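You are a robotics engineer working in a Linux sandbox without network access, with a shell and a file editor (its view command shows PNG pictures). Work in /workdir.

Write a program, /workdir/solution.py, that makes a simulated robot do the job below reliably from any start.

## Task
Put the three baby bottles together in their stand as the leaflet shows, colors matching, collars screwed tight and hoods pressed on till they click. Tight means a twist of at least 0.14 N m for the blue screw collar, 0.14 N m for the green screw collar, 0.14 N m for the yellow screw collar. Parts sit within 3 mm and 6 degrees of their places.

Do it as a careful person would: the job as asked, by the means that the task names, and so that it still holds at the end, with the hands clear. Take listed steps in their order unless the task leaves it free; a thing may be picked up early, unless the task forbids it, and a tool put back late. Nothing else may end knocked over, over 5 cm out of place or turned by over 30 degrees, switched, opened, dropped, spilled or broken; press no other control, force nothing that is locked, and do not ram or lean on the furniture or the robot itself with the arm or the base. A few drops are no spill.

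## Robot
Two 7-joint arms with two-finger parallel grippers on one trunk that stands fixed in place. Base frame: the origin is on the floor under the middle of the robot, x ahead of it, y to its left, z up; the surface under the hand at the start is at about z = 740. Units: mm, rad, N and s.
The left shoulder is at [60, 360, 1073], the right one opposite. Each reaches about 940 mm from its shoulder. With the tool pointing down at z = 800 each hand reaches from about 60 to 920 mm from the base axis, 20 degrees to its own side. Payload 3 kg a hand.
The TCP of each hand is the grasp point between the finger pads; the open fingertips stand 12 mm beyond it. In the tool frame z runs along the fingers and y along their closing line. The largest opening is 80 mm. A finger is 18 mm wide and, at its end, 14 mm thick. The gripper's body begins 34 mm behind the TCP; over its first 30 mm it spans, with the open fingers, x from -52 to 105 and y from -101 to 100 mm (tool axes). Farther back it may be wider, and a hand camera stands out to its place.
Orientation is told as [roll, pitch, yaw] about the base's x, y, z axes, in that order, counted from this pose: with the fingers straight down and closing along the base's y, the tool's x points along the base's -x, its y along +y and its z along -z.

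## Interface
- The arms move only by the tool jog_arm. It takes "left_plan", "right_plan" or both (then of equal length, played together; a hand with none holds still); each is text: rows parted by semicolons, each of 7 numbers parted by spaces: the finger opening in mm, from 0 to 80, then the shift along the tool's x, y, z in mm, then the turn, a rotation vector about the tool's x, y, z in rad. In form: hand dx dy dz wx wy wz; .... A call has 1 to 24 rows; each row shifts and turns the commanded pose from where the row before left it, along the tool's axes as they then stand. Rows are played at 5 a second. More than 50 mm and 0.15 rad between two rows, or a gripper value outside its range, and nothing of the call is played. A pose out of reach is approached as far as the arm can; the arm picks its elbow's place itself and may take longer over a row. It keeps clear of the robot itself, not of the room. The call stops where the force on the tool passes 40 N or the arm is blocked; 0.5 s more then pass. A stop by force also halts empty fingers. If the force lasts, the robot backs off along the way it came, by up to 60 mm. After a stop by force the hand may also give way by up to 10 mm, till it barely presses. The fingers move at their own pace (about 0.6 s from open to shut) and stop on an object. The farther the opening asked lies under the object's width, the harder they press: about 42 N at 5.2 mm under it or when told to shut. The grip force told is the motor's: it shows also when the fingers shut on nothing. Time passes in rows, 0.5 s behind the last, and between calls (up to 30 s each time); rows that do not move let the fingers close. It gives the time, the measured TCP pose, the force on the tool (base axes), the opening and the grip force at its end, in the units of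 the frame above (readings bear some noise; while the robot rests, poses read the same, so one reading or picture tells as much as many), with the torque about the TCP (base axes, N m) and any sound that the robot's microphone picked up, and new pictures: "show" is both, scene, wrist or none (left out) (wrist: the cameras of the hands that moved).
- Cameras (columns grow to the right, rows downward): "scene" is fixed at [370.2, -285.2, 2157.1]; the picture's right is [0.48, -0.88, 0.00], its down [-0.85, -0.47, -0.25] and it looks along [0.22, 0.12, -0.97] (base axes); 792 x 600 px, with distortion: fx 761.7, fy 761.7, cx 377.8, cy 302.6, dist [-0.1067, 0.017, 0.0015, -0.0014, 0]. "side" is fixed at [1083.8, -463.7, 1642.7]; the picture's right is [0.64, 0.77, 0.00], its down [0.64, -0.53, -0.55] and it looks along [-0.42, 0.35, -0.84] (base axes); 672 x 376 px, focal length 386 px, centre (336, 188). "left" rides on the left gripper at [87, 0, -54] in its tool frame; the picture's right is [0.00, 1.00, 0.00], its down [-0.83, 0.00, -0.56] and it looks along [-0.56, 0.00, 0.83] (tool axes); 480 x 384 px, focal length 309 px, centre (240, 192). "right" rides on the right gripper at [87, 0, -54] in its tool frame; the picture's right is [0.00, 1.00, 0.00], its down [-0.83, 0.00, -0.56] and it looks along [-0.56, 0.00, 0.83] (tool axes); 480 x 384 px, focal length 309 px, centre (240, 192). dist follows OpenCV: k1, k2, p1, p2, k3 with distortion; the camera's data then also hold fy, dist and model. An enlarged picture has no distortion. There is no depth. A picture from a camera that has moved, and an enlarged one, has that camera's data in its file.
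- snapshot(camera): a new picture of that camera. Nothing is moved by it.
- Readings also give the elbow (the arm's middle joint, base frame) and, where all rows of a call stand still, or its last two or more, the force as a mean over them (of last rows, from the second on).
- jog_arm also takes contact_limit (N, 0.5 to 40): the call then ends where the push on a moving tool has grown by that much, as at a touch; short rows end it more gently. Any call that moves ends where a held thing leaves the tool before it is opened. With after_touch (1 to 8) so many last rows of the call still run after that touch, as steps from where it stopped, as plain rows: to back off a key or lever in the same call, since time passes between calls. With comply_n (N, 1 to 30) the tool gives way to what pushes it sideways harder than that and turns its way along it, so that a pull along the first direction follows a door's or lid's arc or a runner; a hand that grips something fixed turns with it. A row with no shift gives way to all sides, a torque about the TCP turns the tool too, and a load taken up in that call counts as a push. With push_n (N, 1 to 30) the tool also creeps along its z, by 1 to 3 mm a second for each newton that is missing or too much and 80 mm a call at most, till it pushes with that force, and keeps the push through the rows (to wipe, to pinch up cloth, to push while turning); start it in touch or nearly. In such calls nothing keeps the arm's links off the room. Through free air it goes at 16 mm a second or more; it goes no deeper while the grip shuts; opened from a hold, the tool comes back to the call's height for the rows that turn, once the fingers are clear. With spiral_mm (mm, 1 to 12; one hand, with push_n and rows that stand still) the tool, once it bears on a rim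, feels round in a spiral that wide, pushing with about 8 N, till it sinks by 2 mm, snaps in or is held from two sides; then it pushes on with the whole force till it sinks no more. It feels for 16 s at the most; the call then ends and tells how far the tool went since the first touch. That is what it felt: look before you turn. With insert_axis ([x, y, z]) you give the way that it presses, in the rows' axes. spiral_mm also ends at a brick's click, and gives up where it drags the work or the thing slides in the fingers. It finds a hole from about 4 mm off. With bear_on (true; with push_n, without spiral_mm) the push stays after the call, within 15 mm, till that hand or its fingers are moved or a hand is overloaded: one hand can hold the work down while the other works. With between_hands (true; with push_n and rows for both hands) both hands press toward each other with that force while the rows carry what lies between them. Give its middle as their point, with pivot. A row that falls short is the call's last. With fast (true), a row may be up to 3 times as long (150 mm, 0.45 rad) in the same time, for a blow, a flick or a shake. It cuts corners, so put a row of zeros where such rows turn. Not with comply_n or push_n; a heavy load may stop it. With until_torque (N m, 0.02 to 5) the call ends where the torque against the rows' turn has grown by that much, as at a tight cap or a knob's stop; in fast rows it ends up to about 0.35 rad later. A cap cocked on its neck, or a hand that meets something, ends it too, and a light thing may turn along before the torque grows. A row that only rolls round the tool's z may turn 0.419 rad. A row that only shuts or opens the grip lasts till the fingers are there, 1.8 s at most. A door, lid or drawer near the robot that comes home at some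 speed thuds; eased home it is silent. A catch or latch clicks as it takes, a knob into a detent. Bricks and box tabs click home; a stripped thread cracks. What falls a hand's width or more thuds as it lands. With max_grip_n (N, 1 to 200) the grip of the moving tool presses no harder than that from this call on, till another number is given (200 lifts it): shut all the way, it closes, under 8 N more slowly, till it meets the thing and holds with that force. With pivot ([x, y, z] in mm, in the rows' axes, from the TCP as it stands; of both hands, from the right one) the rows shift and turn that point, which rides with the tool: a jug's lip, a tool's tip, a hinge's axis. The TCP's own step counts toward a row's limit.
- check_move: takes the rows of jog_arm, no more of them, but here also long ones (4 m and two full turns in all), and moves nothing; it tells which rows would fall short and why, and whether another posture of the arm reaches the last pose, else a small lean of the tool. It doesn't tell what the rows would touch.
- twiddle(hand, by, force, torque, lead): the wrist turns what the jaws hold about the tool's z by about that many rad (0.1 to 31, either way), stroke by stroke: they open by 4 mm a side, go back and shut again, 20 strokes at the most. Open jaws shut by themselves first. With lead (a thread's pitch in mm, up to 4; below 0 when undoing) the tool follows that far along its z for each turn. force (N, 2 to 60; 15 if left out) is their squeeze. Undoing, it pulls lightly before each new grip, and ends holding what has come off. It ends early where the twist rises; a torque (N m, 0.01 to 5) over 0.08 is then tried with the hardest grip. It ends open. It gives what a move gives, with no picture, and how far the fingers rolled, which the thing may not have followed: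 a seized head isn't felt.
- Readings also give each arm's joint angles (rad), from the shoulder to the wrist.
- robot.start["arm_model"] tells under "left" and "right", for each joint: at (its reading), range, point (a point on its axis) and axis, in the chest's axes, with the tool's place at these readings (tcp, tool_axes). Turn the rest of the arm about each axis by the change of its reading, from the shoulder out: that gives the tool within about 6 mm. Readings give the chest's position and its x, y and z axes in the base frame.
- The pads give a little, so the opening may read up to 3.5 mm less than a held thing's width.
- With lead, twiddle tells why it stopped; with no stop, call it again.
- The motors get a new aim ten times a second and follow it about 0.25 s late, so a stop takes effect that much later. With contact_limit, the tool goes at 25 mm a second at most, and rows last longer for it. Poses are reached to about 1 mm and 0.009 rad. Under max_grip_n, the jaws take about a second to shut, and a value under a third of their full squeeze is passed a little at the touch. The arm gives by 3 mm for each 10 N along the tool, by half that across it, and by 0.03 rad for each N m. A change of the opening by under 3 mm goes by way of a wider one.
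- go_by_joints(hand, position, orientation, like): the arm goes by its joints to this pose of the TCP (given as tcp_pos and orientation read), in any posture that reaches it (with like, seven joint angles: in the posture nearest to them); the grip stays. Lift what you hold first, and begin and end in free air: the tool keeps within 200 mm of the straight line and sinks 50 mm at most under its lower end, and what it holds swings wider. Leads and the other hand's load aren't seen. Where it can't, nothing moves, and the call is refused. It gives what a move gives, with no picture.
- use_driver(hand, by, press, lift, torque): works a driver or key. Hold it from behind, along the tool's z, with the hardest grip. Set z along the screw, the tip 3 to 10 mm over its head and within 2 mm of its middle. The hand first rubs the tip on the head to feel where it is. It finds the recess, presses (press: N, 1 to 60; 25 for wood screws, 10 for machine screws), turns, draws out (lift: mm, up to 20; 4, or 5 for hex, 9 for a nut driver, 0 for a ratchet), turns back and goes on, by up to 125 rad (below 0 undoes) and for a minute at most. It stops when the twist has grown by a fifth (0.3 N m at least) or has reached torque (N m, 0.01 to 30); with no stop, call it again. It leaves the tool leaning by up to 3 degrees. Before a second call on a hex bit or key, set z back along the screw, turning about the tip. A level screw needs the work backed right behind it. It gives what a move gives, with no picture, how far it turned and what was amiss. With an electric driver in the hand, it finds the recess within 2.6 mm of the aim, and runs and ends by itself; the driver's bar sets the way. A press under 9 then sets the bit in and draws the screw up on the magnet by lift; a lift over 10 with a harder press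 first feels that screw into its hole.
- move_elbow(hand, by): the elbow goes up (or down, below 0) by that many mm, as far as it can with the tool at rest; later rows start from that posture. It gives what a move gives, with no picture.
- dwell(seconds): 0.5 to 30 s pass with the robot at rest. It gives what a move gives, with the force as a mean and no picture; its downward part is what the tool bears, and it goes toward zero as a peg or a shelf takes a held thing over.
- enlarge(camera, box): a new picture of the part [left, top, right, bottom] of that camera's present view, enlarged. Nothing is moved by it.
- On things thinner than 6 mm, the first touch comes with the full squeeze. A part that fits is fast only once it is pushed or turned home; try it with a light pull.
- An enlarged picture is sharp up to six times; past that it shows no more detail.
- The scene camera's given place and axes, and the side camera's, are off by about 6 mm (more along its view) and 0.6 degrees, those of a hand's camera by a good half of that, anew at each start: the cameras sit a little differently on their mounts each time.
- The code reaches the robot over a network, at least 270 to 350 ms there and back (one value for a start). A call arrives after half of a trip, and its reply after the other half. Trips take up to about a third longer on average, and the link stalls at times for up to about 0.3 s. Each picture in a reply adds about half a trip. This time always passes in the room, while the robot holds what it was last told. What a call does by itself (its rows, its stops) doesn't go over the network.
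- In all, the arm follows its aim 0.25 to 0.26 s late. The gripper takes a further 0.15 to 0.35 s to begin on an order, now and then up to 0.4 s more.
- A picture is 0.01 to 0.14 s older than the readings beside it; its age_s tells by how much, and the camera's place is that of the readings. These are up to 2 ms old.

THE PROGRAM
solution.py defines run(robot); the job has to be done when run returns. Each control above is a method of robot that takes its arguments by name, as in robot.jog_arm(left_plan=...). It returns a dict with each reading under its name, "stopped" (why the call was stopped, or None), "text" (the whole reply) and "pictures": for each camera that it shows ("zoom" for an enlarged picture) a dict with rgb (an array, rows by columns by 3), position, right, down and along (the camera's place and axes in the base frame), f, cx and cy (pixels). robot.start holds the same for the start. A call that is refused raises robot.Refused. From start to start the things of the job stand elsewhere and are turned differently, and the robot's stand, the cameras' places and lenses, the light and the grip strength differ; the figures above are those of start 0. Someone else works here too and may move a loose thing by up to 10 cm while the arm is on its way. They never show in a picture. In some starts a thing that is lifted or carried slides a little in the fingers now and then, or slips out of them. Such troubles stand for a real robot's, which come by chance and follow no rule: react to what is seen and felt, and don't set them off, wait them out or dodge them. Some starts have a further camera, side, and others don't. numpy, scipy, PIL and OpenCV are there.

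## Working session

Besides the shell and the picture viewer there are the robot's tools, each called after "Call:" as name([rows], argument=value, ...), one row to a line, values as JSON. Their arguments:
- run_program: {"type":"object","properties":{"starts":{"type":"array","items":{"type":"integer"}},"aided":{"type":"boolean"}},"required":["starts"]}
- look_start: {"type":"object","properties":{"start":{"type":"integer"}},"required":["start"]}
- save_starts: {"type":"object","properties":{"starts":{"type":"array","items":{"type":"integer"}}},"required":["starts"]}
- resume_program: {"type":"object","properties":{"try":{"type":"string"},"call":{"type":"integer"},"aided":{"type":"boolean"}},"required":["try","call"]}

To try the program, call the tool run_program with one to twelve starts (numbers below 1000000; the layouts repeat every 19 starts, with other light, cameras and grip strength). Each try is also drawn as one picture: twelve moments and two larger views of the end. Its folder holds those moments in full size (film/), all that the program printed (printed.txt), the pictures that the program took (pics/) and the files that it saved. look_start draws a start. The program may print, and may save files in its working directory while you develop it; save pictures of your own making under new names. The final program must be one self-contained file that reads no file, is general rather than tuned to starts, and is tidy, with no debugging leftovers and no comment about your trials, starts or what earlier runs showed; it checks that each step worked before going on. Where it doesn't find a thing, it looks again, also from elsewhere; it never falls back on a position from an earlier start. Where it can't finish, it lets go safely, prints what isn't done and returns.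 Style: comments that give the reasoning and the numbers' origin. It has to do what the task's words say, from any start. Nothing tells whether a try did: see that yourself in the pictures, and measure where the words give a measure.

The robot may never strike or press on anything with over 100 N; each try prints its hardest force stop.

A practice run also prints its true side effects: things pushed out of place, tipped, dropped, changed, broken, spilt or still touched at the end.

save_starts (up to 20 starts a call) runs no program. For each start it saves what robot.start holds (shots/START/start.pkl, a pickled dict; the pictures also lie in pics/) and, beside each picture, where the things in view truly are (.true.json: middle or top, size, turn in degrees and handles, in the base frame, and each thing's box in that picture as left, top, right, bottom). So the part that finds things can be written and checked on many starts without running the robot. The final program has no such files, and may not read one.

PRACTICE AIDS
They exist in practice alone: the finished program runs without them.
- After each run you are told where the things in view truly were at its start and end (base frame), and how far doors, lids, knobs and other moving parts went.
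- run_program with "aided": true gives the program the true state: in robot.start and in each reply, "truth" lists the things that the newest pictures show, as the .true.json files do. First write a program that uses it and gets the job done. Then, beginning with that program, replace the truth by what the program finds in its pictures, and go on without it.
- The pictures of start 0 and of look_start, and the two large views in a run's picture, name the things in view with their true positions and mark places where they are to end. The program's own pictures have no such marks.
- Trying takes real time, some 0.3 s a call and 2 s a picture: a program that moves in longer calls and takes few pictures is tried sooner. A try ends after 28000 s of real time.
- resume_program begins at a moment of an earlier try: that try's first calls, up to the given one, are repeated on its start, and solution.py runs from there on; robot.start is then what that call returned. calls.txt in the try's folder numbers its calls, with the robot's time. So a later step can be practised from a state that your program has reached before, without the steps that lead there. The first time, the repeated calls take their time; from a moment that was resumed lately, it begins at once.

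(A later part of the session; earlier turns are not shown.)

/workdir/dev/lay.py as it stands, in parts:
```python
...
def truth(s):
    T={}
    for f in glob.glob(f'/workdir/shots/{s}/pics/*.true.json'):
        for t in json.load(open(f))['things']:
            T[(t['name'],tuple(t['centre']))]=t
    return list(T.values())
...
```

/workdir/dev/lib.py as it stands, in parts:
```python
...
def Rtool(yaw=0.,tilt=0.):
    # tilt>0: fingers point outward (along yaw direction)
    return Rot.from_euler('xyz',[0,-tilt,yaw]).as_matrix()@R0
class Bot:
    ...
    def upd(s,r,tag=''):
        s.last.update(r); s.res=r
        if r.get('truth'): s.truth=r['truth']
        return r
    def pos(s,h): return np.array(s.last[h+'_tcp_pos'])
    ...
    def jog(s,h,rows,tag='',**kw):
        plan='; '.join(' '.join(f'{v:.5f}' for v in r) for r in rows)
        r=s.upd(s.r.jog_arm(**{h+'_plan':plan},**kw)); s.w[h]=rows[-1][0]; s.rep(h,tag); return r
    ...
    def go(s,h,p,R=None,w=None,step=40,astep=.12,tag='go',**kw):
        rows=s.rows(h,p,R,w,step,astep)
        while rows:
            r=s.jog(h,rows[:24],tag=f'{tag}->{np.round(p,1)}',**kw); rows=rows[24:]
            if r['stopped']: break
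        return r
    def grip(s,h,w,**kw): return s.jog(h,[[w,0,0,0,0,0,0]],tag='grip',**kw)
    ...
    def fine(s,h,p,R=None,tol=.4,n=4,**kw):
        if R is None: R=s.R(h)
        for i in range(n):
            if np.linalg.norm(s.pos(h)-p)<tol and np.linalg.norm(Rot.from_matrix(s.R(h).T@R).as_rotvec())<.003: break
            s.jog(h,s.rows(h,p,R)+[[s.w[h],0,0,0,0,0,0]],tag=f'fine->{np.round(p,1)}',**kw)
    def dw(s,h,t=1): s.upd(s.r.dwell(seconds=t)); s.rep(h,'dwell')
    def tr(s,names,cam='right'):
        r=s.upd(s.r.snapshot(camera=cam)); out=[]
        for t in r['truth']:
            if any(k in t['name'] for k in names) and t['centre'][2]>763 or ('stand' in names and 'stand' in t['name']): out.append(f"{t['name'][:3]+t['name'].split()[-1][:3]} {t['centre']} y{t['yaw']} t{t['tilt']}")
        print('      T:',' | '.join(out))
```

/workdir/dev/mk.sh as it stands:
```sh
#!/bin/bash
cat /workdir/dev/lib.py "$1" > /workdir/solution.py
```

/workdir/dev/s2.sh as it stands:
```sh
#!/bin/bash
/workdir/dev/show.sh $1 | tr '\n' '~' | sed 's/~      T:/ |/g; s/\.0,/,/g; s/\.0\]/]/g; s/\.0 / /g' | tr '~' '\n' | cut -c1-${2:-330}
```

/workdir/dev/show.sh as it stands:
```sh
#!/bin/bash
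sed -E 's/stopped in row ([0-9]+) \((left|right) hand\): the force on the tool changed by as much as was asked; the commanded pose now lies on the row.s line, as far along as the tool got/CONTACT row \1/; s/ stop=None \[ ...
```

```bash
cd /workdir; dev/s2.sh 009 400
```

```text
 t=286.7 right p=[704.8,-58,869.1] o=[-0.003,0.002,-0.92] F=[-0.6,0.9,-0.4] T=[0.02,0,0.01] w=50 g=0.1
go->[706.5 -55.3 880. ] t=290.7 right p=[706.9,-54.1,881] o=[-0.001,0.002,0.904] F=[0.6,-0.4,0.5] T=[-0.13,-0.09,0] w=45.8 g=10.6
fine->[706.5 -55.3 877. ] t=291.9 right p=[706.7,-56,876.4] o=[-0.003,0.002,0.902] F=[0,0.6,-0.9] T=[0.08,-0.05,0.03] w=45.8 g=9.9
fine->[706.5 -55.3 877. ] t=293.1 right p=[705.6,-55.4,877.1] o=[-0.005,0.002,0.902] F=[0.2,-0.2,-1.7] T=[-0.04,-0.09,-0.04] w=45.9 g=9.8
 t=295.3 right p=[706.4,-55,869.5] o=[-0.005,0,0.902] F=[0.4,-0.8,8.4] T=[-0.04,-0.07,-0.01] w=45.9 g=10.0
grip t=297 right p=[705.9,-55.4,869.2] o=[-0.005,-0.003,0.902] F=[0.6,-1.6,8.2] T=[-0.04,-0.02,0] w=45.6 g=32.3
 t=299 right p=[707,-56.1,865.7] o=[-0.007,-0.014,0.902] F=[-2.3,-4.2,28.6] T=[0.05,0.07,0.01] w=45.4 g=32.1 | babsta [707,20,754] y-90 t0 | yelbot [708,-55,800] y-153 t1 | yelcol [708,-55,856] y97 t1
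 t=303.1 right p=[707.8,-54.1,863.7] o=[0.005,0.003,-1.897] F=[-0.9,1.5,28.6] T=[-0.11,0.29,0] w=45.4 g=32.3 | babsta [707,20,754] y-90 t0 | yelbot [707,-55,800] y-154 t0 | yelcol [707,-56,855] y-64 t0
 t=305.8 right p=[705,-55.4,863] o=[0.004,-0.003,-1.895] F=[-0.3,-0.1,-0.3] T=[0.03,-0.02,0.02] w=50.2 g=0.5
go->[706.5 -55.3 880. ] t=311.4 right p=[707.9,-55,880] o=[0.002,0.002,0.899] F=[-0.3,-0.1,-0.7] T=[0.01,0.01,-0.02] w=46.2 g=12.7
fine->[706.5 -55.3 877. ] t=312.6 right p=[706.6,-55.7,876.6] o=[-0.003,0,0.895] F=[0.7,-0.3,-0.8] T=[-0.05,-0.15,0.01] w=46.2 g=12.1
fine->[706.5 -55.3 877. ] t=313.8 right p=[706.9,-55.7,876.6] o=[0,0,0.897] F=[1.2,-0.4,0.3] T=[-0.08,-0.12,-0.03] w=46.2 g=12.3
 t=315.9 right p=[707.1,-54.3,863.3] o=[0,-0.004,0.897] F=[1,0.3,8.4] T=[-0.04,-0.03,-0.03] w=46.2 g=12.3
grip t=317.3 right p=[707.7,-54.6,863.1] o=[0.009,-0.005,0.897] F=[0.5,1,8.5] T=[-0.09,-0.04,0.02] w=45.8 g=33.3
 t=319.3 right p=[709,-53.6,862.5] o=[0.002,-0.01,0.897] F=[-3.2,-1.1,30.2] T=[-0.03,0.08,-0.01] w=45.8 g=33 | babsta [707,20,754] y-90 t0 | yelbot [707,-55,800] y5 t0 | yelcol [708,-55,855] y96 t0
tq0.05 t=323.4 right p=[709.1,-54.3,861.9] o=[0.004,-0.014,0.501] F=[1.1,-0.6,29.2] T=[-0.06,-0.01,0.03] w=45.8 g=32.7 | babsta [707,20,754] y-90 t0 | yelbot [707,-55,800] y4 t0 | yelcol [707,-55,854] y73 t0
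dwell t=327.8 right p=[709,-54.2,861.9] o=[0.004,-0.014,0.501] F=[0.4,-0.5,29.6] T=[-0.05,0.04,-0.01] w=45.8 g=33.2
tq0.1 t=330.6 right p=[709.5,-54.3,861.5] o=[0.006,-0.009,0.098] F=[-0.2,-2.1,31] T=[-0.1,0.06,0] w=45.8 g=32.6 | babsta [707,20,754] y-90 t0 | yelbot [707,-55,800] y3 t0 | yelcol [707,-55,854] y50 t0
dwell t=334.9 right p=[709.6,-54.1,861.5] o=[0.007,-0.01,0.098] F=[0.3,-1.8,29.8] T=[-0.06,0.05,0.01] w=45.8 g=33.3
tq0.15 t=337.8 right p=[709.5,-54.9,861.1] o=[0.007,-0.007,-0.3] F=[-1.5,-2,30.1] T=[-0.1,0.07,0.05] w=45.8 g=32.9 | babsta [707,21,754] y-90 t0 | yelbot [708,-54,800] y3 t0 | yelcol [708,-54,854] y27 t0
dwell t=342.1 right p=[709.5,-54.9,861.1] o=[0.007,-0.007,-0.3] F=[-0.7,-2.6,29.7] T=[-0.12,0.07,-0.04] w=45.8 g=32.6
tq0.2 t=344.9 right p=[709.2,-55.4,860.8] o=[0.007,-0.004,-0.7] F=[-0.8,-1.3,30.1] T=[-0.07,0.07,0.02] w=45.8 g=33.1 | babsta [707,21,754] y-90 t0 | yelbot [708,-54,800] y2 t0 | yelcol [708,-54,854] y5 t0
dwell t=349.2 right p=[709.2,-55.4,860.8] o=[0.007,-0.004,-0.702] F=[-0.3,-1.9,30.1] T=[-0.06,0.06,-0.01] w=45.8 g=32.9
tq0.25 t=352 right p=[709.1,-55.5,860.3] o=[0.005,0.007,-1.099] F=[-1.5,-2.6,31] T=[-0.02,0.08,0] w=45.8 g=32.7 | babsta [707,21,754] y-90 t0 | yelbot [708,-54,800] y2 t0 | yelcol [708,-54,854] y-18 t0
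dwell t=356.3 right p=[709.1,-55.5,860.3] o=[0.005,0.007,-1.099] F=[-1.7,-2.4,30.1] T=[-0.04,0.05,0.01] w=45.8 g=32.8
tq0.3 t=359.1 right p=[708.9,-55.4,860] o=[0.002,0.007,-1.499] F=[-3.4,-3.5,29.1] T=[0,0.04,0.02] w=45.8 g=32.9 | babsta [707,21,754] y-90 t0 | yelbot [708,-54,800] y2 t1 | yelcol [709,-54,853] y-41 t1
dwell t=363.4 right p=[709,-55.4,860] o=[0.003,0.009,-1.499] F=[-2.6,-2.1,28.3] T=[0.01,0.03,0] w=45.8 g=32.8
tq0.35 t=366.2 right p=[708.8,-55.3,859.8] o=[0,0.014,-1.896] F=[-3.5,-3.1,30.5] T=[-0.05,-0.01,0.03] w=45.8 g=32.8 | babsta [707,21,754] y-90 t0 | yelbot [709,-54,800] y2 t1 | yelcol [709,-53,853] y-64 t1
dwell t=370.5 right p=[709,-55.2,859.7] o=[0.002,0.014,-1.896] F=[-3.4,-3.5,30.6] T=[-0.02,0.04,0] w=45.8 g=33.1
tq-0.1 t=373.7 right p=[709.1,-55.4,859.8] o=[0.005,0.014,-1.585] F=[-1.7,-3.1,29.3] T=[-0.01,0.05,-0.06] w=45.8 g=32.7 | babsta [708,21,754] y-89 t0 | yelbot [709,-54,800] y3 t0 | yelcol [709,-53,853] y-46 t0
dwell t=378.1 right p=[709,-55.2,859.8] o=[0.005,0.014,-1.585] F=[-1.5,-1.3,29.6] T=[0.02,0.05,0.01] w=45.8 g=33.2
tq-0.15 t=380.4 right p=[709.2,-55,859.9] o=[0.009,0.009,-1.262] F=[-0.7,-2,29.9] T=[-0.04,0.14,0] w=45.8 g=33.2 | babsta [708,22,754] y-89 t0 | yelbot [709,-53,800] y4 t0 | yelcol [709,-53,854] y-28 t0
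dwell t=384.8 right p=[709.2,-54.9,859.9] o=[0.009,0.009,-1.262] F=[-0.2,-1.5,30] T=[0,0.17,-0.03] w=45.8 g=32.8
tq-0.2 t=387.3 right p=[709.4,-54.7,860.1] o=[0.012,0.005,-0.941] F=[-1.1,-2.1,30.1] T=[-0.05,0.22,0.02] w=45.8 g=33 | babsta [708,22,754] y-89 t0 | yelbot [709,-53,800] y5 t0 | yelcol [708,-53,854] y-9 t0
dwell t=391.7 right p=[709.5,-54.6,860] o=[0.011,0.005,-0.939] F=[-0.5,-1.9,30.1] T=[-0.04,0.15,-0.04] w=45.8 g=32.4
tq-0.25 t=394.1 right p=[709.5,-54.5,860.1] o=[0.014,-0.002,-0.623] F=[0.4,-0.7,30.1] T=[-0.04,0.14,-0.05] w=45.8 g=33.3 | babsta [708,22,754] y-89 t0 | yelbot [708,-53,800] y6 t0 | yelcol [708,-53,854] y9 t0
dwell t=398.4 right p=[709.4,-54.5,860.1] o=[0.014,-0.002,-0.622] F=[0.3,0.2,30.5] T=[-0.01,0.14,0.02] w=45.8 g=33.0
tq-0.3 t=400.9 right p=[709.9,-54.5,860.2] o=[0.014,0,-0.303] F=[0.5,-0.3,29.3] T=[-0.09,0.08,-0.04] w=45.8 g=32.8 | babsta [708,22,754] y-89 t0 | yelbot [708,-54,800] y7 t0 | yelcol [708,-54,854] y27 t0
dwell t=405.5 right p=[709.8,-54.5,860.2] o=[0.014,0,-0.303] F=[0.7,0.1,29.9] T=[-0.13,0.1,-0.02] w=45.8 g=32.8
```

View /workdir/dev/sheet.png

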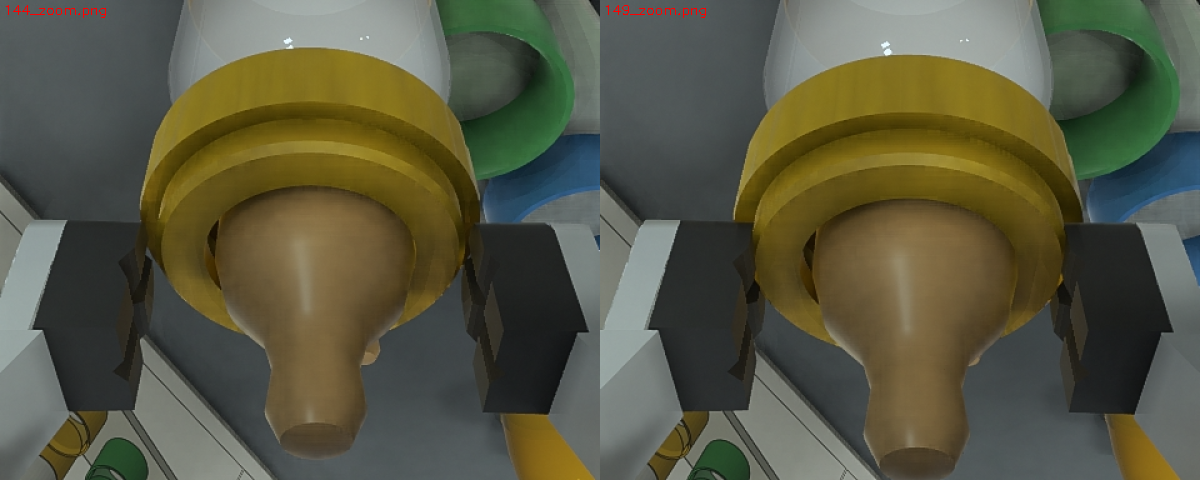

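```bash
cd /workdir; cat > dev/e7.py <<'E'
def run(robot):
    b=Bot(robot); h='right'
    Z=[0,0,0,0,0,0,0]
    b.w[h]=0
    N=['yellow b','yellow s','stand']
    c=[708,-54]
    for k in range(3):
        b.jog(h,[[0,0,0,-3,0,0,0]]*3+[Z]*2)
        b.jog(h,[[56,0,0,0,0,0,0]]*4+[[56,0,0,-10,0,0,0]]*2+[[56,0,0,0,0,0,0]]*2)
        b.go(h,[*c,880],Rtool(.9),w=56)
        b.grip(h,43)
        b.fine(h,[*c,875],n=2)
        b.jog(h,[[43,0,0,0,0,0,0]]*8,push_n=8)
        b.grip(h,0,max_grip_n=200)
        b.jog(h,[Z]*6,push_n=30); b.tr(N)
        for j in range(7):
            b.jog(h,[[0,0,0,0,0,0,.08]]*5,push_n=30,until_torque=.3); b.tr(N)
E
dev/mk.sh dev/e7.py; tail -1 runs/009*/calls.txt
```

```text
207 405.5 s dwell
```

Call:
resume_program(try="009_start13", call=207, aided=true)

```text
start 13: the program ran to its end; ended at 510 s after 71 calls; force stops 0; side effects: bb nipple green is still touched; bb collar yellow is still touched; picture: runs/010_start13/film.png
truly, at the start (base frame, mm): baby bottle stand middle [703.0, 18.0, 754.0], turned -90.0 degrees; blue baby bottle middle [597.0, 264.0, 794.0], turned -10.0 degrees; bottle nipple middle [699.0, 262.0, 761.0], turned -39.0 degrees; green baby bottle middle [763.0, -196.0, 794.0], turned 87.0 degrees; bottle nipple middle [647.0, -240.0, 761.0], turned -83.0 degrees; yellow baby bottle middle [785.0, -303.0, 794.0], turned 6.0 degrees; bottle nipple middle [788.0, 83.0, 761.0], turned -93.0 degrees; blue screw collar middle [633.0, -162.0, 748.0], turned 129.0 degrees; blue bottle hood middle [579.0, 376.0, 762.0], turned 118.0 degrees; green screw collar middle [576.0, 55.0, 748.0], turned 15.0 degrees; green bottle hood middle [683.0, -342.0, 762.0], turned -9.0 degrees; yellow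 screw collar middle [569.0, -288.0, 748.0], turned 99.0 degrees; yellow bottle hood middle [779.0, 226.0, 762.0], turned -123.0 degrees
truly, at the end (base frame, mm): baby bottle stand middle [710.0, 23.0, 754.0], turned -89.0 degrees; blue baby bottle middle [597.0, 264.0, 794.0], turned -10.0 degrees; bottle nipple middle [699.0, 262.0, 761.0], turned -39.0 degrees; green baby bottle middle [763.0, -196.0, 794.0], turned 87.0 degrees; bottle nipple middle [717.0, -51.0, 870.0], turned -116.0 degrees; yellow baby bottle middle [713.0, -52.0, 801.0], turned -7.0 degrees; bottle nipple middle [788.0, 83.0, 761.0], turned -93.0 degrees; blue screw collar middle [633.0, -162.0, 748.0], turned 129.0 degrees; blue bottle hood middle [579.0, 376.0, 762.0], turned 118.0 degrees; green screw collar middle [576.0, 55.0, 748.0], turned 15.0 degrees; green bottle hood middle [683.0, -342.0, 762.0], turned -9.0 degrees; yellow screw collar middle [715.0, -52.0, 853.0], turned 101.0 degrees; yellow bottle hood middle [779.0, 226.0, 762.0], turned -123.0 degrees; leaflet middle [980.0, 45.0, 873.0], turned -105.0 degrees
.859] F=[-0.1, -0.6, 2.7] T=[-0.05, 0.05, -0.03] w=25.0 g=32.4 stop=stopped in row 3 (right hand): the torque grew by the amount asked; the commanded pose is now the measured one []
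      T: babsta [709.0, 23.0, 754.0] y-89.0 t0 | yelbot [712.0, -53.0, 800.0] y-5.0 t1 | yelcol [712.0, -53.0, 852.0] y103.0 t1
 t=499.9 right p=[713.0, -52.3, 873.2] o=[0.0, -0.021, 0.696] F=[-1.0, -0.9, 4.6] T=[-0.07, 0.12, 0.03] w=25.0 g=32.8 stop=stopped in row 4 (right hand): the torque grew by the amount asked; the commanded pose is now the measured one []
      T: babsta [709.0, 23.0, 754.0] y-89.0 t0 | yelbot [712.0, -52.0, 800.0] y-6.0 t1 | yelcol [713.0, -52.0, 852.0] y102.0 t1
 t=501.9 right p=[713.7, -52.1, 873.4] o=[0.005, -0.021, 0.564] F=[-1.7, 0.2, 5.7] T=[0.01, 0.04, 0.01] w=25.0 g=33.3 stop=stopped in row 3 (right hand): the torque grew by the amount asked; the commanded pose is now the measured one []
      T: babsta [709.0, 23.0, 754.0] y-89.0 t0 | yelbot [712.0, -53.0, 801.0] y-7.0 t2 | yelcol [714.0, -52.0, 853.0] y101.0 t2
 t=503.7 right p=[714.2, -51.7, 873.5] o=[0.007, -0.021, 0.47] F=[-1.1, 0.3, 4.6] T=[0.0, 0.03, 0.03] w=25.0 g=33.0 stop=stopped in row 3 (right hand): the torque grew by the amount asked; the commanded pose is now the measured one []
      T: babsta [709.0, 23.0, 754.0] y-89.0 t0 | yelbot [713.0, -52.0, 801.0] y-8.0 t2 | yelcol [714.0, -52.0, 853.0] y100.0 t2
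 t=505.5 right p=[714.6, -51.8, 873.4] o=[0.007, -0.022, 0.377] F=[-0.8, -0.7, 4.7] T=[-0.1, 0.0, -0.01] w=25.0 g=32.5 stop=stopped in row 3 (right hand): the torque grew by the amount asked; the commanded pose is now the measured one []
      T: babsta [709.0, 23.0, 754.0] y-89.0 t0 | yelbot [713.0, -52.0, 801.0] y-7.0 t2 | yelcol [715.0, -52.0, 853.0] y101.0 t2
 t=507.3 right p=[715.1, -51.8, 873.5] o=[0.005, -0.021, 0.3] F=[-1.3, -1.3, 5.1] T=[-0.09, 0.06, 0.0] w=25.0 g=32.6 stop=stopped in row 3 (right hand): the torque grew by the amount asked; the commanded pose is now the measured one []
      T: babsta [710.0, 23.0, 754.0] y-89.0 t0 | yelbot [713.0, -52.0, 801.0] y-7.0 t3 | yelcol [715.0, -51.0, 853.0] y101.0 t2
 t=509.1 right p=[715.2, -51.6, 873.7] o=[0.004, -0.023, 0.235] F=[-1.2, -0.8, 5.5] T=[-0.03, 0.06, 0.01] w=25.0 g=32.1 stop=stopped in row 3 (right hand): the torque grew by the amount asked; the commanded pose is now the measured one []
      T: babsta [710.0, 23.0, 754.0] y-89.0 t0 | yelbot [713.0, -52.0, 801.0] y-7.0 t2 | yelcol [715.0, -52.0, 853.0] y101.0 t2
```

```bash
cd /workdir; dev/s2.sh 010 400
```

```text
 t=406.6 right p=[709,-53.7,860.4] o=[0.012,-0.008,-0.304] F=[3.8,1.2,16.8] T=[-0.02,-0.18,-0.03] w=46 g=32.2
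 t=410.2 right p=[707.2,-55.6,872.4] o=[0.007,0.003,-0.304] F=[-0.3,-0.5,0.8] T=[0.01,0.01,0.01] w=55.5 g=0.2
go->[708 -54 880] t=413.2 right p=[707.3,-53.6,878.8] o=[0,0.007,0.904] F=[0.2,0.1,-0.4] T=[0.01,0.01,0] w=55.5 g=0.1
grip t=414.9 right p=[707.3,-53.5,878.6] o=[0,0.007,0.902] F=[0.2,-0.4,-0.1] T=[0.01,0,-0.01] w=42.5 g=0.1
fine->[708 -54 875] t=416.1 right p=[708,-54.1,875.9] o=[0,0.007,0.902] F=[-0.4,0,-0.8] T=[-0.01,0,-0.02] w=42.5 g=0.1
fine->[708 -54 875] t=417.3 right p=[708.1,-54.1,874.9] o=[0,0.007,0.902] F=[0.3,0.5,-0.1] T=[0,0,-0.01] w=42.5 g=0.1
 t=419.7 right p=[708.7,-53.3,869.5] o=[0,0.003,0.902] F=[-2.1,0.2,9.3] T=[-0.04,0.07,-0.01] w=42.5 g=0.1
grip t=421.6 right p=[708.6,-53.6,869.6] o=[0,-0.002,0.904] F=[-1.3,-0.4,8.5] T=[-0.02,0.01,0.02] w=41 g=33.7
 t=423.7 right p=[709.5,-53.2,869.5] o=[0,-0.007,0.904] F=[-4.3,-1.9,30.7] T=[0.02,0.22,-0.01] w=40.9 g=33.9 | babsta [708,22,754] y-89 t0 | yelbot [709,-53,800] y7 t1 | yelcol [710,-53,854] y28 t1
 t=426.1 right p=[709.7,-53.4,869.3] o=[0,-0.005,0.504] F=[-5.9,-1.1,30.6] T=[0.01,0.14,0.03] w=40.9 g=34.3 | babsta [708,22,754] y-89 t0 | yelbot [710,-53,800] y7 t1 | yelcol [710,-53,854] y5 t1
 t=428.4 right p=[709.8,-53.4,869.1] o=[0,-0.005,0.112] F=[-4.8,-1.9,30.6] T=[-0.13,0.1,0.01] w=40.9 g=33.6 | babsta [708,22,754] y-89 t0 | yelbot [710,-53,800] y7 t1 | yelcol [711,-53,854] y-18 t1
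 t=430.9 right p=[710,-53.4,868.7] o=[-0.002,-0.002,-0.297] F=[-4.8,-0.9,30.2] T=[-0.13,0.16,0.06] w=40.9 g=34.1 | babsta [708,22,754] y-89 t0 | yelbot [710,-53,800] y7 t1 | yelcol [711,-54,853] y-41 t1
 t=433.2 right p=[709.8,-53.3,868.5] o=[0,0,-0.689] F=[-3.3,-1.3,28.3] T=[-0.22,0.17,-0.02] w=40.9 g=34 | babsta [708,22,754] y-89 t0 | yelbot [710,-53,800] y7 t0 | yelcol [710,-54,853] y-64 t0
 t=435.6 right p=[709.9,-53,868.3] o=[0,0,-1.091] F=[-4.2,-0.2,30.6] T=[-0.16,0.39,0.01] w=40.9 g=33.9 | babsta [708,23,754] y-89 t0 | yelbot [710,-53,800] y7 t0 | yelcol [710,-54,853] y-87 t0
 t=437.9 right p=[709.9,-52.6,868] o=[0.002,0,-1.49] F=[-1.8,0.9,30.4] T=[-0.01,0.2,-0.02] w=40.9 g=34.2 | babsta [708,23,754] y-89 t0 | yelbot [710,-53,800] y6 t0 | yelcol [710,-53,853] y-109 t0
 t=440.2 right p=[710.2,-52.9,867.8] o=[0.002,0.005,-1.892] F=[-1,1.2,29] T=[0.03,0.27,0.02] w=40.9 g=34.2 | babsta [708,23,754] y-89 t0 | yelbot [710,-54,800] y6 t0 | yelcol [710,-54,853] y-132 t0
 t=442.6 right p=[710,-53.4,867.8] o=[0.004,0.004,-1.89] F=[0.4,0.5,14.4] T=[0.08,0.05,-0.02] w=40.9 g=34.2
 t=445.6 right p=[707.2,-54.6,879.8] o=[0,-0.004,-1.89] F=[0.6,-0.2,-0.1] T=[0.04,0,-0.05] w=56.1 g=0.1
go->[708 -54 880] t=451.3 right p=[708.8,-53.8,879.7] o=[0.002,0.005,0.902] F=[0.5,-0.6,-0.3] T=[0.04,0.03,0] w=56.1 g=0.1
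grip t=452.7 right p=[708.6,-53.4,879.9] o=[0.002,0.006,0.899] F=[0,0.1,-0.2] T=[0.01,0.02,-0.02] w=42.7 g=0.0
fine->[708 -54 875] t=453.9 right p=[708,-54.2,874.7] o=[0.002,0.006,0.899] F=[0.1,-1.4,-0.4] T=[-0.03,0.01,-0.02] w=42.7 g=0.0
 t=456.4 right p=[708.7,-54,868.2] o=[-0.002,0.002,0.899] F=[0.2,-1,7.9] T=[0,-0.06,0] w=43.1 g=0.6
grip t=458.3 right p=[708.7,-54,868.5] o=[-0.002,0.002,0.899] F=[-0.1,-0.8,6.9] T=[0.06,0,-0.01] w=41 g=34.1
 t=460.3 right p=[710,-53.2,868] o=[-0.002,-0.003,0.899] F=[-4.6,-3.4,30.2] T=[0.02,0.18,-0.01] w=41.2 g=34.1 | babsta [708,23,754] y-89 t0 | yelbot [710,-53,800] y6 t1 | yelcol [711,-52,853] y-132 t1
 t=462.5 right p=[710.2,-53.1,867.8] o=[0,-0.011,0.501] F=[-6.1,-2.4,31] T=[-0.07,0.14,0.02] w=41.2 g=33.5 | babsta [708,23,754] y-89 t0 | yelbot [711,-53,800] y6 t1 | yelcol [712,-52,853] y-155 t1
 t=464.8 right p=[710,-52.9,867.5] o=[0.002,-0.007,0.094] F=[-4.8,-3.1,30.5] T=[-0.24,0.06,-0.02] w=41.2 g=33.7 | babsta [709,23,754] y-89 t0 | yelbot [711,-53,800] y6 t1 | yelcol [712,-53,852] y-178 t1
 t=467.1 right p=[710.1,-52.9,867.1] o=[0.004,0,-0.3] F=[-2.6,0.4,29.5] T=[-0.09,0.04,0.02] w=41.2 g=34.1 | babsta [709,23,754] y-89 t0 | yelbot [711,-53,800] y6 t0 | yelcol [711,-53,852] y159 t0
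 t=469.4 right p=[710,-52.6,866.9] o=[0.004,-0.004,-0.7] F=[-3.1,0.8,29.6] T=[-0.06,0.17,0.03] w=41.2 g=33.7 | babsta [709,23,754] y-89 t0 | yelbot [711,-53,800] y5 t0 | yelcol [711,-53,852] y136 t0
 t=472.5 right p=[710.3,-52.4,866.7] o=[0.005,0.002,-1.094] F=[-1.3,1.5,30.1] T=[-0.03,0.2,0.14] w=41.2 g=34.2 | babsta [709,23,754] y-89 t0 | yelbot [711,-53,800] y2 t0 | yelcol [711,-53,852] y113 t0
 t=474.3 right p=[710.5,-52.6,867] o=[0.004,0.002,-1.176] F=[-0.8,-0.3,2.5] T=[-0.07,0.06,0.04] w=41.2 g=33.9 stop=stopped in row 3 (right hand): the torque grew by the amount asked; the commanded pose is now the measured one [] | babsta [709,23,754] y-89 t0 | yelbot [711,-53,800] y0 t0 | yelcol [711,-53,852] y108 t0
 t=476.2 right p=[711.1,-51.5,867.2] o=[0,0,-1.297] F=[-0.3,-0.1,3.9] T=[-0.02,0.07,-0.02] w=41.2 g=33.9 stop=stopped in row 3 (right hand): the torque grew by the amount asked; the commanded pose is now the measured one [] | babsta [709,23,754] y-89 t0 | yelbot [711,-53,800] y-7 t0 | yelcol [712,-53,852] y102 t0
 t=478.6 right p=[710.9,-51.5,875.2] o=[0,0,-1.298] F=[0.5,-0.2,-1.7] T=[-0.02,-0.01,0.03] w=41.2 g=33.9
 t=481.4 right p=[710.3,-51.2,895.1] o=[0,0,-1.298] F=[-0.8,-0.6,0.5] T=[0.02,-0.01,0.02] w=56.1 g=0.0
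go->[708 -54 880] t=486.1 right p=[709,-53.6,880.5] o=[0,0,0.906] F=[-0.4,0.3,0.6] T=[0.02,-0.05,0.03] w=56.1 g=0.1
grip t=487.5 right p=[709.4,-53.7,880.1] o=[0,-0.002,0.902] F=[0,-0.4,-0.2] T=[0.01,-0.03,0] w=43.2 g=0.0
fine->[708 -54 875] t=488.7 right p=[708.7,-54.5,875.6] o=[0,-0.002,0.902] F=[-0.1,1.4,-0.4] T=[0.04,0,0] w=43.2 g=0.0
fine->[708 -54 875] t=489.9 right p=[707.8,-53.5,874.3] o=[0,-0.002,0.902] F=[-0.4,-0.5,0.4] T=[-0.02,-0.01,-0.01] w=43.2 g=0.0
 t=492.4 right p=[708.7,-53.9,871.9] o=[-0.007,-0.006,0.903] F=[-0.1,-0.1,8.7] T=[-0.12,-0.11,-0.03] w=43.2 g=0.2
grip t=494.3 right p=[709.4,-53.1,872.7] o=[-0.005,-0.003,0.902] F=[0.1,0.3,10.1] T=[0.05,0.02,0] w=25 g=32.7
 t=496.3 right p=[710.6,-52.7,872.7] o=[-0.003,-0.01,0.902] F=[-3.4,-1.3,29.2] T=[0.09,0.2,0] w=25 g=32.9 | babsta [709,23,754] y-89 t0 | yelbot [712,-52,800] y-6 t1 | yelcol [712,-52,852] y102 t1
 t=497.9 right p=[711.6,-53.2,873] o=[0.002,-0.014,0.859] F=[-0.1,-0.6,2.7] T=[-0.05,0.05,-0.03] w=25 g=32.4 stop=stopped in row 3 (right hand): the torque grew by the amount asked; the commanded pose is now the measured one [] | babsta [709,23,754] y-89 t0 | yelbot [712,-53,800] y-5 t1 | yelcol [712,-53,852] y103 t1
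 t=499.9 right p=[713,-52.3,873.2] o=[0,-0.021,0.696] F=[-1,-0.9,4.6] T=[-0.07,0.12,0.03] w=25 g=32.8 stop=stopped in row 4 (right hand): the torque grew by the amount asked; the commanded pose is now the measured one [] | babsta [709,23,754] y-89 t0 | yelbot [712,-52,800] y-6 t1 | yelcol [713,-52,852] y102 t1
 t=501.9 right p=[713.7,-52.1,873.4] o=[0.005,-0.021,0.564] F=[-1.7,0.2,5.7] T=[0.01,0.04,0.01] w=25 g=33.3 stop=stopped in row 3 (right hand): the torque grew by the amount asked; the commanded pose is now the measured one [] | babsta [709,23,754] y-89 t0 | yelbot [712,-53,801] y-7 t2 | yelcol [714,-52,853] y101 t2
 t=503.7 right p=[714.2,-51.7,873.5] o=[0.007,-0.021,0.47] F=[-1.1,0.3,4.6] T=[0,0.03,0.03] w=25 g=33 stop=stopped in row 3 (right hand): the torque grew by the amount asked; the commanded pose is now the measured one [] | babsta [709,23,754] y-89 t0 | yelbot [713,-52,801] y-8 t2 | yelcol [714,-52,853] y100 t2
 t=505.5 right p=[714.6,-51.8,873.4] o=[0.007,-0.022,0.377] F=[-0.8,-0.7,4.7] T=[-0.1,0,-0.01] w=25 g=32.5 stop=stopped in row 3 (right hand): the torque grew by the amount asked; the commanded pose is now the measured one [] | babsta [709,23,754] y-89 t0 | yelbot [713,-52,801] y-7 t2 | yelcol [715,-52,853] y101 t2
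 t=507.3 right p=[715.1,-51.8,873.5] o=[0.005,-0.021,0.3] F=[-1.3,-1.3,5.1] T=[-0.09,0.06,0] w=25 g=32.6 stop=stopped in row 3 (right hand): the torque grew by the amount asked; the commanded pose is now the measured one [] | babsta [710,23,754] y-89 t0 | yelbot [713,-52,801] y-7 t3 | yelcol [715,-51,853] y101 t2
 t=509.1 right p=[715.2,-51.6,873.7] o=[0.004,-0.023,0.235] F=[-1.2,-0.8,5.5] T=[-0.03,0.06,0.01] w=25 g=32.1 stop=stopped in row 3 (right hand): the torque grew by the amount asked; the commanded pose is now the measured one [] | babsta [710,23,754] y-89 t0 | yelbot [713,-52,801] y-7 t2 | yelcol [715,-52,853] y101 t2
```

```bash
cd /workdir; grep -E ' 4(69|7[0-5])\.' runs/010*/calls.txt; cat > dev/e8.py <<'E'
def run(robot):
    b=Bot(robot); h='right'
    Z=[0,0,0,0,0,0,0]
    b.w[h]=0
    N=['yellow b','yellow s','stand']
    for push in (15,22,30):
        b.jog(h,[Z]*5,push_n=push)
        for j in range(2):
            b.jog(h,[[0,0,0,0,0,0,.04]]*(6 if (push,j)!=(15,0) else 14),push_n=push,tag=f'push{push}'); b.tr(N)
    b.jog(h,[[0,0,0,0,0,0,-.01]]*1,push_n=30)
    b.dw(h,5)
    for tq in (.1,.15,.2,.25,.3,.35):
        b.jog(h,[Z]*6,push_n=30)
        b.jog(h,[[0,0,0,0,0,0,-.015]]*10,push_n=30,until_torque=tq,tag=f'tq-{tq}')
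        b.tr(N)
E
dev/mk.sh dev/e8.py
```

```text
247 469.4 s jog_arm
248 469.7 s snapshot
249 472.5 s jog_arm
250 472.8 s snapshot
251 474.3 s jog_arm
252 474.6 s snapshot
```

Call:
resume_program(try="010_start13", call=248, aided=true)

```text
start 13: the program ran to its end; ended at 523 s after 35 calls; force stops 0; side effects: bb nipple green is still touched; bb collar yellow is still touched; picture: runs/011_start13/film.png
truly, at the start (base frame, mm): baby bottle stand middle [703.0, 18.0, 754.0], turned -90.0 degrees; blue baby bottle middle [597.0, 264.0, 794.0], turned -10.0 degrees; bottle nipple middle [699.0, 262.0, 761.0], turned -39.0 degrees; green baby bottle middle [763.0, -196.0, 794.0], turned 87.0 degrees; bottle nipple middle [647.0, -240.0, 761.0], turned -83.0 degrees; yellow baby bottle middle [785.0, -303.0, 794.0], turned 6.0 degrees; bottle nipple middle [788.0, 83.0, 761.0], turned -93.0 degrees; blue screw collar middle [633.0, -162.0, 748.0], turned 129.0 degrees; blue bottle hood middle [579.0, 376.0, 762.0], turned 118.0 degrees; green screw collar middle [576.0, 55.0, 748.0], turned 15.0 degrees; green bottle hood middle [683.0, -342.0, 762.0], turned -9.0 degrees; yellow screw collar middle [569.0, -288.0, 748.0], turned 99.0 degrees; yellow bottle hood middle [779.0, 226.0, 762.0], turned -123.0 degrees
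truly, at the end (base frame, mm): baby bottle stand middle [713.0, 24.0, 754.0], turned -89.0 degrees; blue baby bottle middle [597.0, 264.0, 794.0], turned -10.0 degrees; bottle nipple middle [699.0, 262.0, 761.0], turned -39.0 degrees; green baby bottle middle [763.0, -196.0, 794.0], turned 87.0 degrees; bottle nipple middle [725.0, -50.0, 870.0], turned 158.0 degrees; yellow baby bottle middle [719.0, -52.0, 801.0], turned -20.0 degrees; bottle nipple middle [788.0, 83.0, 761.0], turned -93.0 degrees; blue screw collar middle [633.0, -162.0, 748.0], turned 129.0 degrees; blue bottle hood middle [579.0, 376.0, 762.0], turned 118.0 degrees; green screw collar middle [576.0, 55.0, 748.0], turned 15.0 degrees; green bottle hood middle [683.0, -342.0, 762.0], turned -9.0 degrees; yellow screw collar middle [723.0, -50.0, 853.0], turned 94.0 degrees; yellow bottle hood middle [779.0, 226.0, 762.0], turned -123.0 degrees; leaflet middle [980.0, 45.0, 873.0], turned -105.0 degrees
0.023, 0.011, -1.598] F=[-8.7, -1.5, 29.0] T=[-0.13, 0.47, -0.01] w=25.3 g=34.1 stop=None []
tq-0.15 t=506.3 right p=[720.0, -51.8, 874.2] o=[0.016, 0.011, -1.59] F=[-2.9, -0.3, 6.9] T=[0.02, 0.19, 0.01] w=25.3 g=34.3 stop=stopped in row 3 (right hand): the torque grew by the amount asked; the commanded pose is now the measured one []
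      T: babsta [712.0, 24.0, 754.0] y-89.0 t0 | yelbot [716.0, -52.0, 801.0] y-23.0 t3 | yelcol [719.0, -52.0, 853.0] y91.0 t3
 t=508.8 right p=[720.4, -50.7, 873.7] o=[0.014, 0.011, -1.59] F=[-9.3, -2.9, 30.3] T=[-0.14, 0.53, 0.01] w=25.3 g=34.2 stop=None []
tq-0.2 t=510.1 right p=[720.8, -51.0, 874.0] o=[0.011, 0.011, -1.581] F=[-2.1, -0.7, 7.1] T=[-0.02, 0.14, -0.02] w=25.3 g=34.0 stop=stopped in row 3 (right hand): the torque grew by the amount asked; the commanded pose is now the measured one []
      T: babsta [713.0, 24.0, 754.0] y-89.0 t0 | yelbot [717.0, -52.0, 801.0] y-23.0 t3 | yelcol [720.0, -51.0, 853.0] y91.0 t3
 t=512.6 right p=[721.8, -50.3, 873.8] o=[0.005, 0.012, -1.583] F=[-7.3, -2.8, 29.5] T=[-0.13, 0.46, -0.07] w=25.3 g=33.8 stop=None []
tq-0.25 t=514.1 right p=[722.3, -50.3, 874.3] o=[-0.001, 0.009, -1.564] F=[-4.4, -1.4, 7.3] T=[-0.12, 0.22, -0.02] w=25.3 g=34.0 stop=stopped in row 3 (right hand): the torque grew by the amount asked; the commanded pose is now the measured one []
      T: babsta [713.0, 24.0, 754.0] y-89.0 t0 | yelbot [717.0, -52.0, 801.0] y-22.0 t4 | yelcol [721.0, -51.0, 853.0] y92.0 t4
 t=516.7 right p=[723.2, -50.0, 874.1] o=[-0.003, 0.009, -1.566] F=[-9.6, -2.5, 29.4] T=[-0.18, 0.54, -0.07] w=25.3 g=33.5 stop=None []
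tq-0.3 t=518.3 right p=[723.6, -50.4, 874.4] o=[-0.01, 0.01, -1.541] F=[-4.0, -0.9, 7.3] T=[-0.05, 0.22, -0.01] w=25.3 g=33.9 stop=stopped in row 4 (right hand): the torque grew by the amount asked; the commanded pose is now the measured one []
      T: babsta [713.0, 24.0, 754.0] y-89.0 t0 | yelbot [718.0, -52.0, 801.0] y-21.0 t4 | yelcol [722.0, -51.0, 853.0] y93.0 t4
 t=520.8 right p=[724.4, -50.0, 874.3] o=[-0.012, 0.012, -1.541] F=[-8.6, -3.1, 31.0] T=[-0.16, 0.57, -0.03] w=25.3 g=34.3 stop=None []
tq-0.35 t=522.3 right p=[724.9, -50.0, 874.6] o=[-0.019, 0.01, -1.52] F=[-2.5, -0.4, 8.0] T=[-0.05, 0.19, 0.0] w=25.3 g=33.9 stop=stopped in row 4 (right hand): the torque grew by the amount asked; the commanded pose is now the measured one []
      T: babsta [713.0, 24.0, 754.0] y-89.0 t0 | yelbot [719.0, -52.0, 801.0] y-20.0 t5 | yelcol [723.0, -50.0, 853.0] y94.0 t5
```

```bash
cd /workdir; dev/s2.sh 011 330 | head -16; grep -n . runs/011*/calls.txt | sed -n 244,254p
```

```text
 t=471.2 right p=[717.4,-51.9,874.6] o=[0.004,-0.027,0.103] F=[-2.1,-1.4,14.7] T=[-0.11,0.17,0.03] w=25.3 g=33.7
push15 t=474.9 right p=[717.6,-53,874.8] o=[0.005,-0.021,-0.45] F=[-3.5,-3.5,14.9] T=[-0.41,0.21,0.17] w=25.1 g=34.7 | babsta [709,23,754] y-89 t0 | yelbot [713,-53,801] y-5 t4 | yelcol [717,-54,854] y150 t4
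push15 t=477.6 right p=[717.3,-52.6,874.6] o=[0.009,-0.015,-0.693] F=[-6,-2.2,16.7] T=[-0.43,0.51,0.19] w=25.1 g=33.8 | babsta [709,23,754] y-89 t0 | yelbot [713,-53,801] y-11 t4 | yelcol [717,-54,853] y136 t4
 t=480 right p=[717.2,-52.6,874.5] o=[0.012,-0.019,-0.697] F=[-8,-3.1,21.3] T=[-0.39,0.42,0.07] w=25.1 g=33.9
push22 t=482 right p=[717.2,-52.3,874.4] o=[0.018,-0.007,-0.925] F=[-7.6,-2.7,20.6] T=[-0.35,0.52,0.18] w=25.2 g=33.5 | babsta [710,23,754] y-89 t0 | yelbot [713,-52,801] y-14 t3 | yelcol [716,-53,853] y123 t3
push22 t=484.5 right p=[716.9,-51.2,874.3] o=[0.017,-0.003,-1.166] F=[-7.8,-1.7,22.5] T=[-0.18,0.53,0.33] w=25.2 g=33.6 | babsta [710,23,754] y-89 t0 | yelbot [713,-52,801] y-18 t3 | yelcol [716,-52,853] y110 t3
 t=486.8 right p=[717.1,-50.5,874.3] o=[0.017,-0.003,-1.173] F=[-9.8,-2,29.1] T=[-0.21,0.58,0.11] w=25.2 g=34.1
push30 t=488.8 right p=[717.5,-50.8,874.1] o=[0.021,0.003,-1.405] F=[-9.5,-0.6,29] T=[-0.2,0.69,0.29] w=25.6 g=34 | babsta [710,23,754] y-89 t0 | yelbot [714,-52,801] y-21 t3 | yelcol [716,-52,853] y98 t3
push30 t=491.3 right p=[717.5,-50.7,874] o=[0.021,0.009,-1.644] F=[-8.7,-2.2,29] T=[-0.17,0.63,0.37] w=25 g=33.9 | babsta [711,23,754] y-89 t0 | yelbot [714,-52,801] y-26 t3 | yelcol [716,-51,853] y88 t3
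 t=492.8 right p=[717.8,-51.1,873.8] o=[0.021,0.012,-1.646] F=[-8.3,-2.3,30.4] T=[-0.08,0.55,-0.01] w=25.3 g=34.3
dwell t=498.6 right p=[717.7,-50.9,873.6] o=[0.026,0.012,-1.644] F=[-8.7,-1.2,31] T=[-0.13,0.42,0.1] w=25.3 g=34.3
 t=500.7 right p=[717.8,-50.9,873.6] o=[0.028,0.014,-1.644] F=[-8.5,-2.2,30] T=[-0.1,0.41,0.11] w=25.3 g=34.2
tq-0.1 t=502.5 right p=[718.5,-51.6,873.8] o=[0.021,0.009,-1.599] F=[-3.6,0.7,7.4] T=[0.01,0.21,0.06] w=25.3 g=34.1 stop=stopped in row 5 (right hand): the torque grew by the amount asked; the commanded pose is now the measured one [] | babsta [712,24,754] y-89 t0 | yelbot [715,-52,801] y-23 t2 | yelcol [717,-52,853] y91 t2
 t=505 right p=[719,-51.3,873.6] o=[0.023,0.011,-1.598] F=[-8.7,-1.5,29] T=[-0.13,0.47,-0.01] w=25.3 g=34.1
tq-0.15 t=506.3 right p=[720,-51.8,874.2] o=[0.016,0.011,-1.59] F=[-2.9,-0.3,6.9] T=[0.02,0.19,0.01] w=25.3 g=34.3 stop=stopped in row 3 (right hand): the torque grew by the amount asked; the commanded pose is now the measured one [] | babsta [712,24,754] y-89 t0 | yelbot [716,-52,801] y-23 t3 | yelcol [719,-52,853] y91 t3
 t=508.8 right p=[720.4,-50.7,873.7] o=[0.014,0.011,-1.59] F=[-9.3,-2.9,30.3] T=[-0.14,0.53,0.01] w=25.3 g=34.2
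244:244 464.2 s snapshot
245:245 465.9 s jog_arm
246:246 466.3 s snapshot
247:247 468.9 s jog_arm
248:248 469.2 s snapshot
249:249 471.2 s jog_arm
250:250 474.9 s jog_arm
251:251 475.2 s snapshot
252:252 477.6 s jog_arm
253:253 478.0 s snapshot
254:254 480.0 s jog_arm
```

```bash
cd /workdir
cat > dev/e9.py <<'E'
def run(robot):
    b=Bot(robot); h='right'
    Z=[80,0,0,0,0,0,0]
    data=[]
    def shot(h,tag,zoom=None):
        r=b.jog(h,[Z]*3,show='wrist',tag=tag) 
        pic=r['pictures'].get(h) or b.upd(robot.snapshot(camera=h))['pictures'][h]
        data.append(dict(tag=tag,h=h,pic=pic,p=b.pos(h),R=b.R(h),truth=b.truth))
        if zoom:
            pic=robot.enlarge(camera=h,box=zoom)['pictures']['zoom']
            data.append(dict(tag=tag+'z',h=h,pic=pic,p=b.pos(h),R=b.R(h),truth=b.truth))
    # hand portraits
    b.go('right',[560,-100,1020],Rtool())
    b.go('left',[560,250,1050],Rtool(-1.57,.9)); shot('left','hand_side')
    b.go('right',[560,-100,1020],Rtool(-1.57)); shot('left','hand_back')
    b.go('right',[560,-100,1020],Rtool(0)); b.go('right',[560,-100,1020],Rtool(1.57)); shot('left','hand_front')
    b.go('left',[450,450,1050],Rtool())
    for name,c,z in (('collar',[569,-288],748),('nipple',[647,-240],761),('hood',[683,-342],762),('bottle',[785,-303],794),('ring',[703,-58],760)):
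        for yaw,tilt,d in ((0,0,130),(1.2,0,130),(-1.2,0,130),(0,0,220),(0,.6,150)):
            if name!='collar' and (abs(yaw)>1 and name!='ring' or d>200): continue
            if name=='bottle': d+=20
            if name=='ring' and tilt==0: d=170
            R=Rtool(yaw,tilt)
            # camera looks at the part from distance d+60
            ax=R@np.array([-.56,0,.83]); cam=np.array([*c,z])-ax*(d+70)
            p=cam-R@np.array([87,0,-54.])
            print('aim',p.round())
            b.go(h,[*b.pos(h)[:2],max(930,b.pos(h)[2])]); b.go(h,[*p[:2],max(930,p[2])],R); b.go(h,p,R)
            shot(h,f'{name}_{yaw}_{tilt}_{d}',[160,112,320,272] if name!='bottle' else [120,72,360,312])
    pickle.dump(data,open('data.pkl','wb'))
    b.go(h,[*b.pos(h)[:2],950]); b.go(h,[703,-58,950],Rtool(),w=0)
    b.go(h,[703,-58,764],step=20)
    b.go(h,[640,-78,764],step=8); b.tr(['stand'])
    b.go(h,[620,-78,764],step=8); b.tr(['stand'])
    b.go(h,[630,-78,764],step=8)
    b.go(h,[630,-78,950]); b.tr(['stand'])
E
dev/mk.sh dev/e9.py
```

```text
(no output)
```

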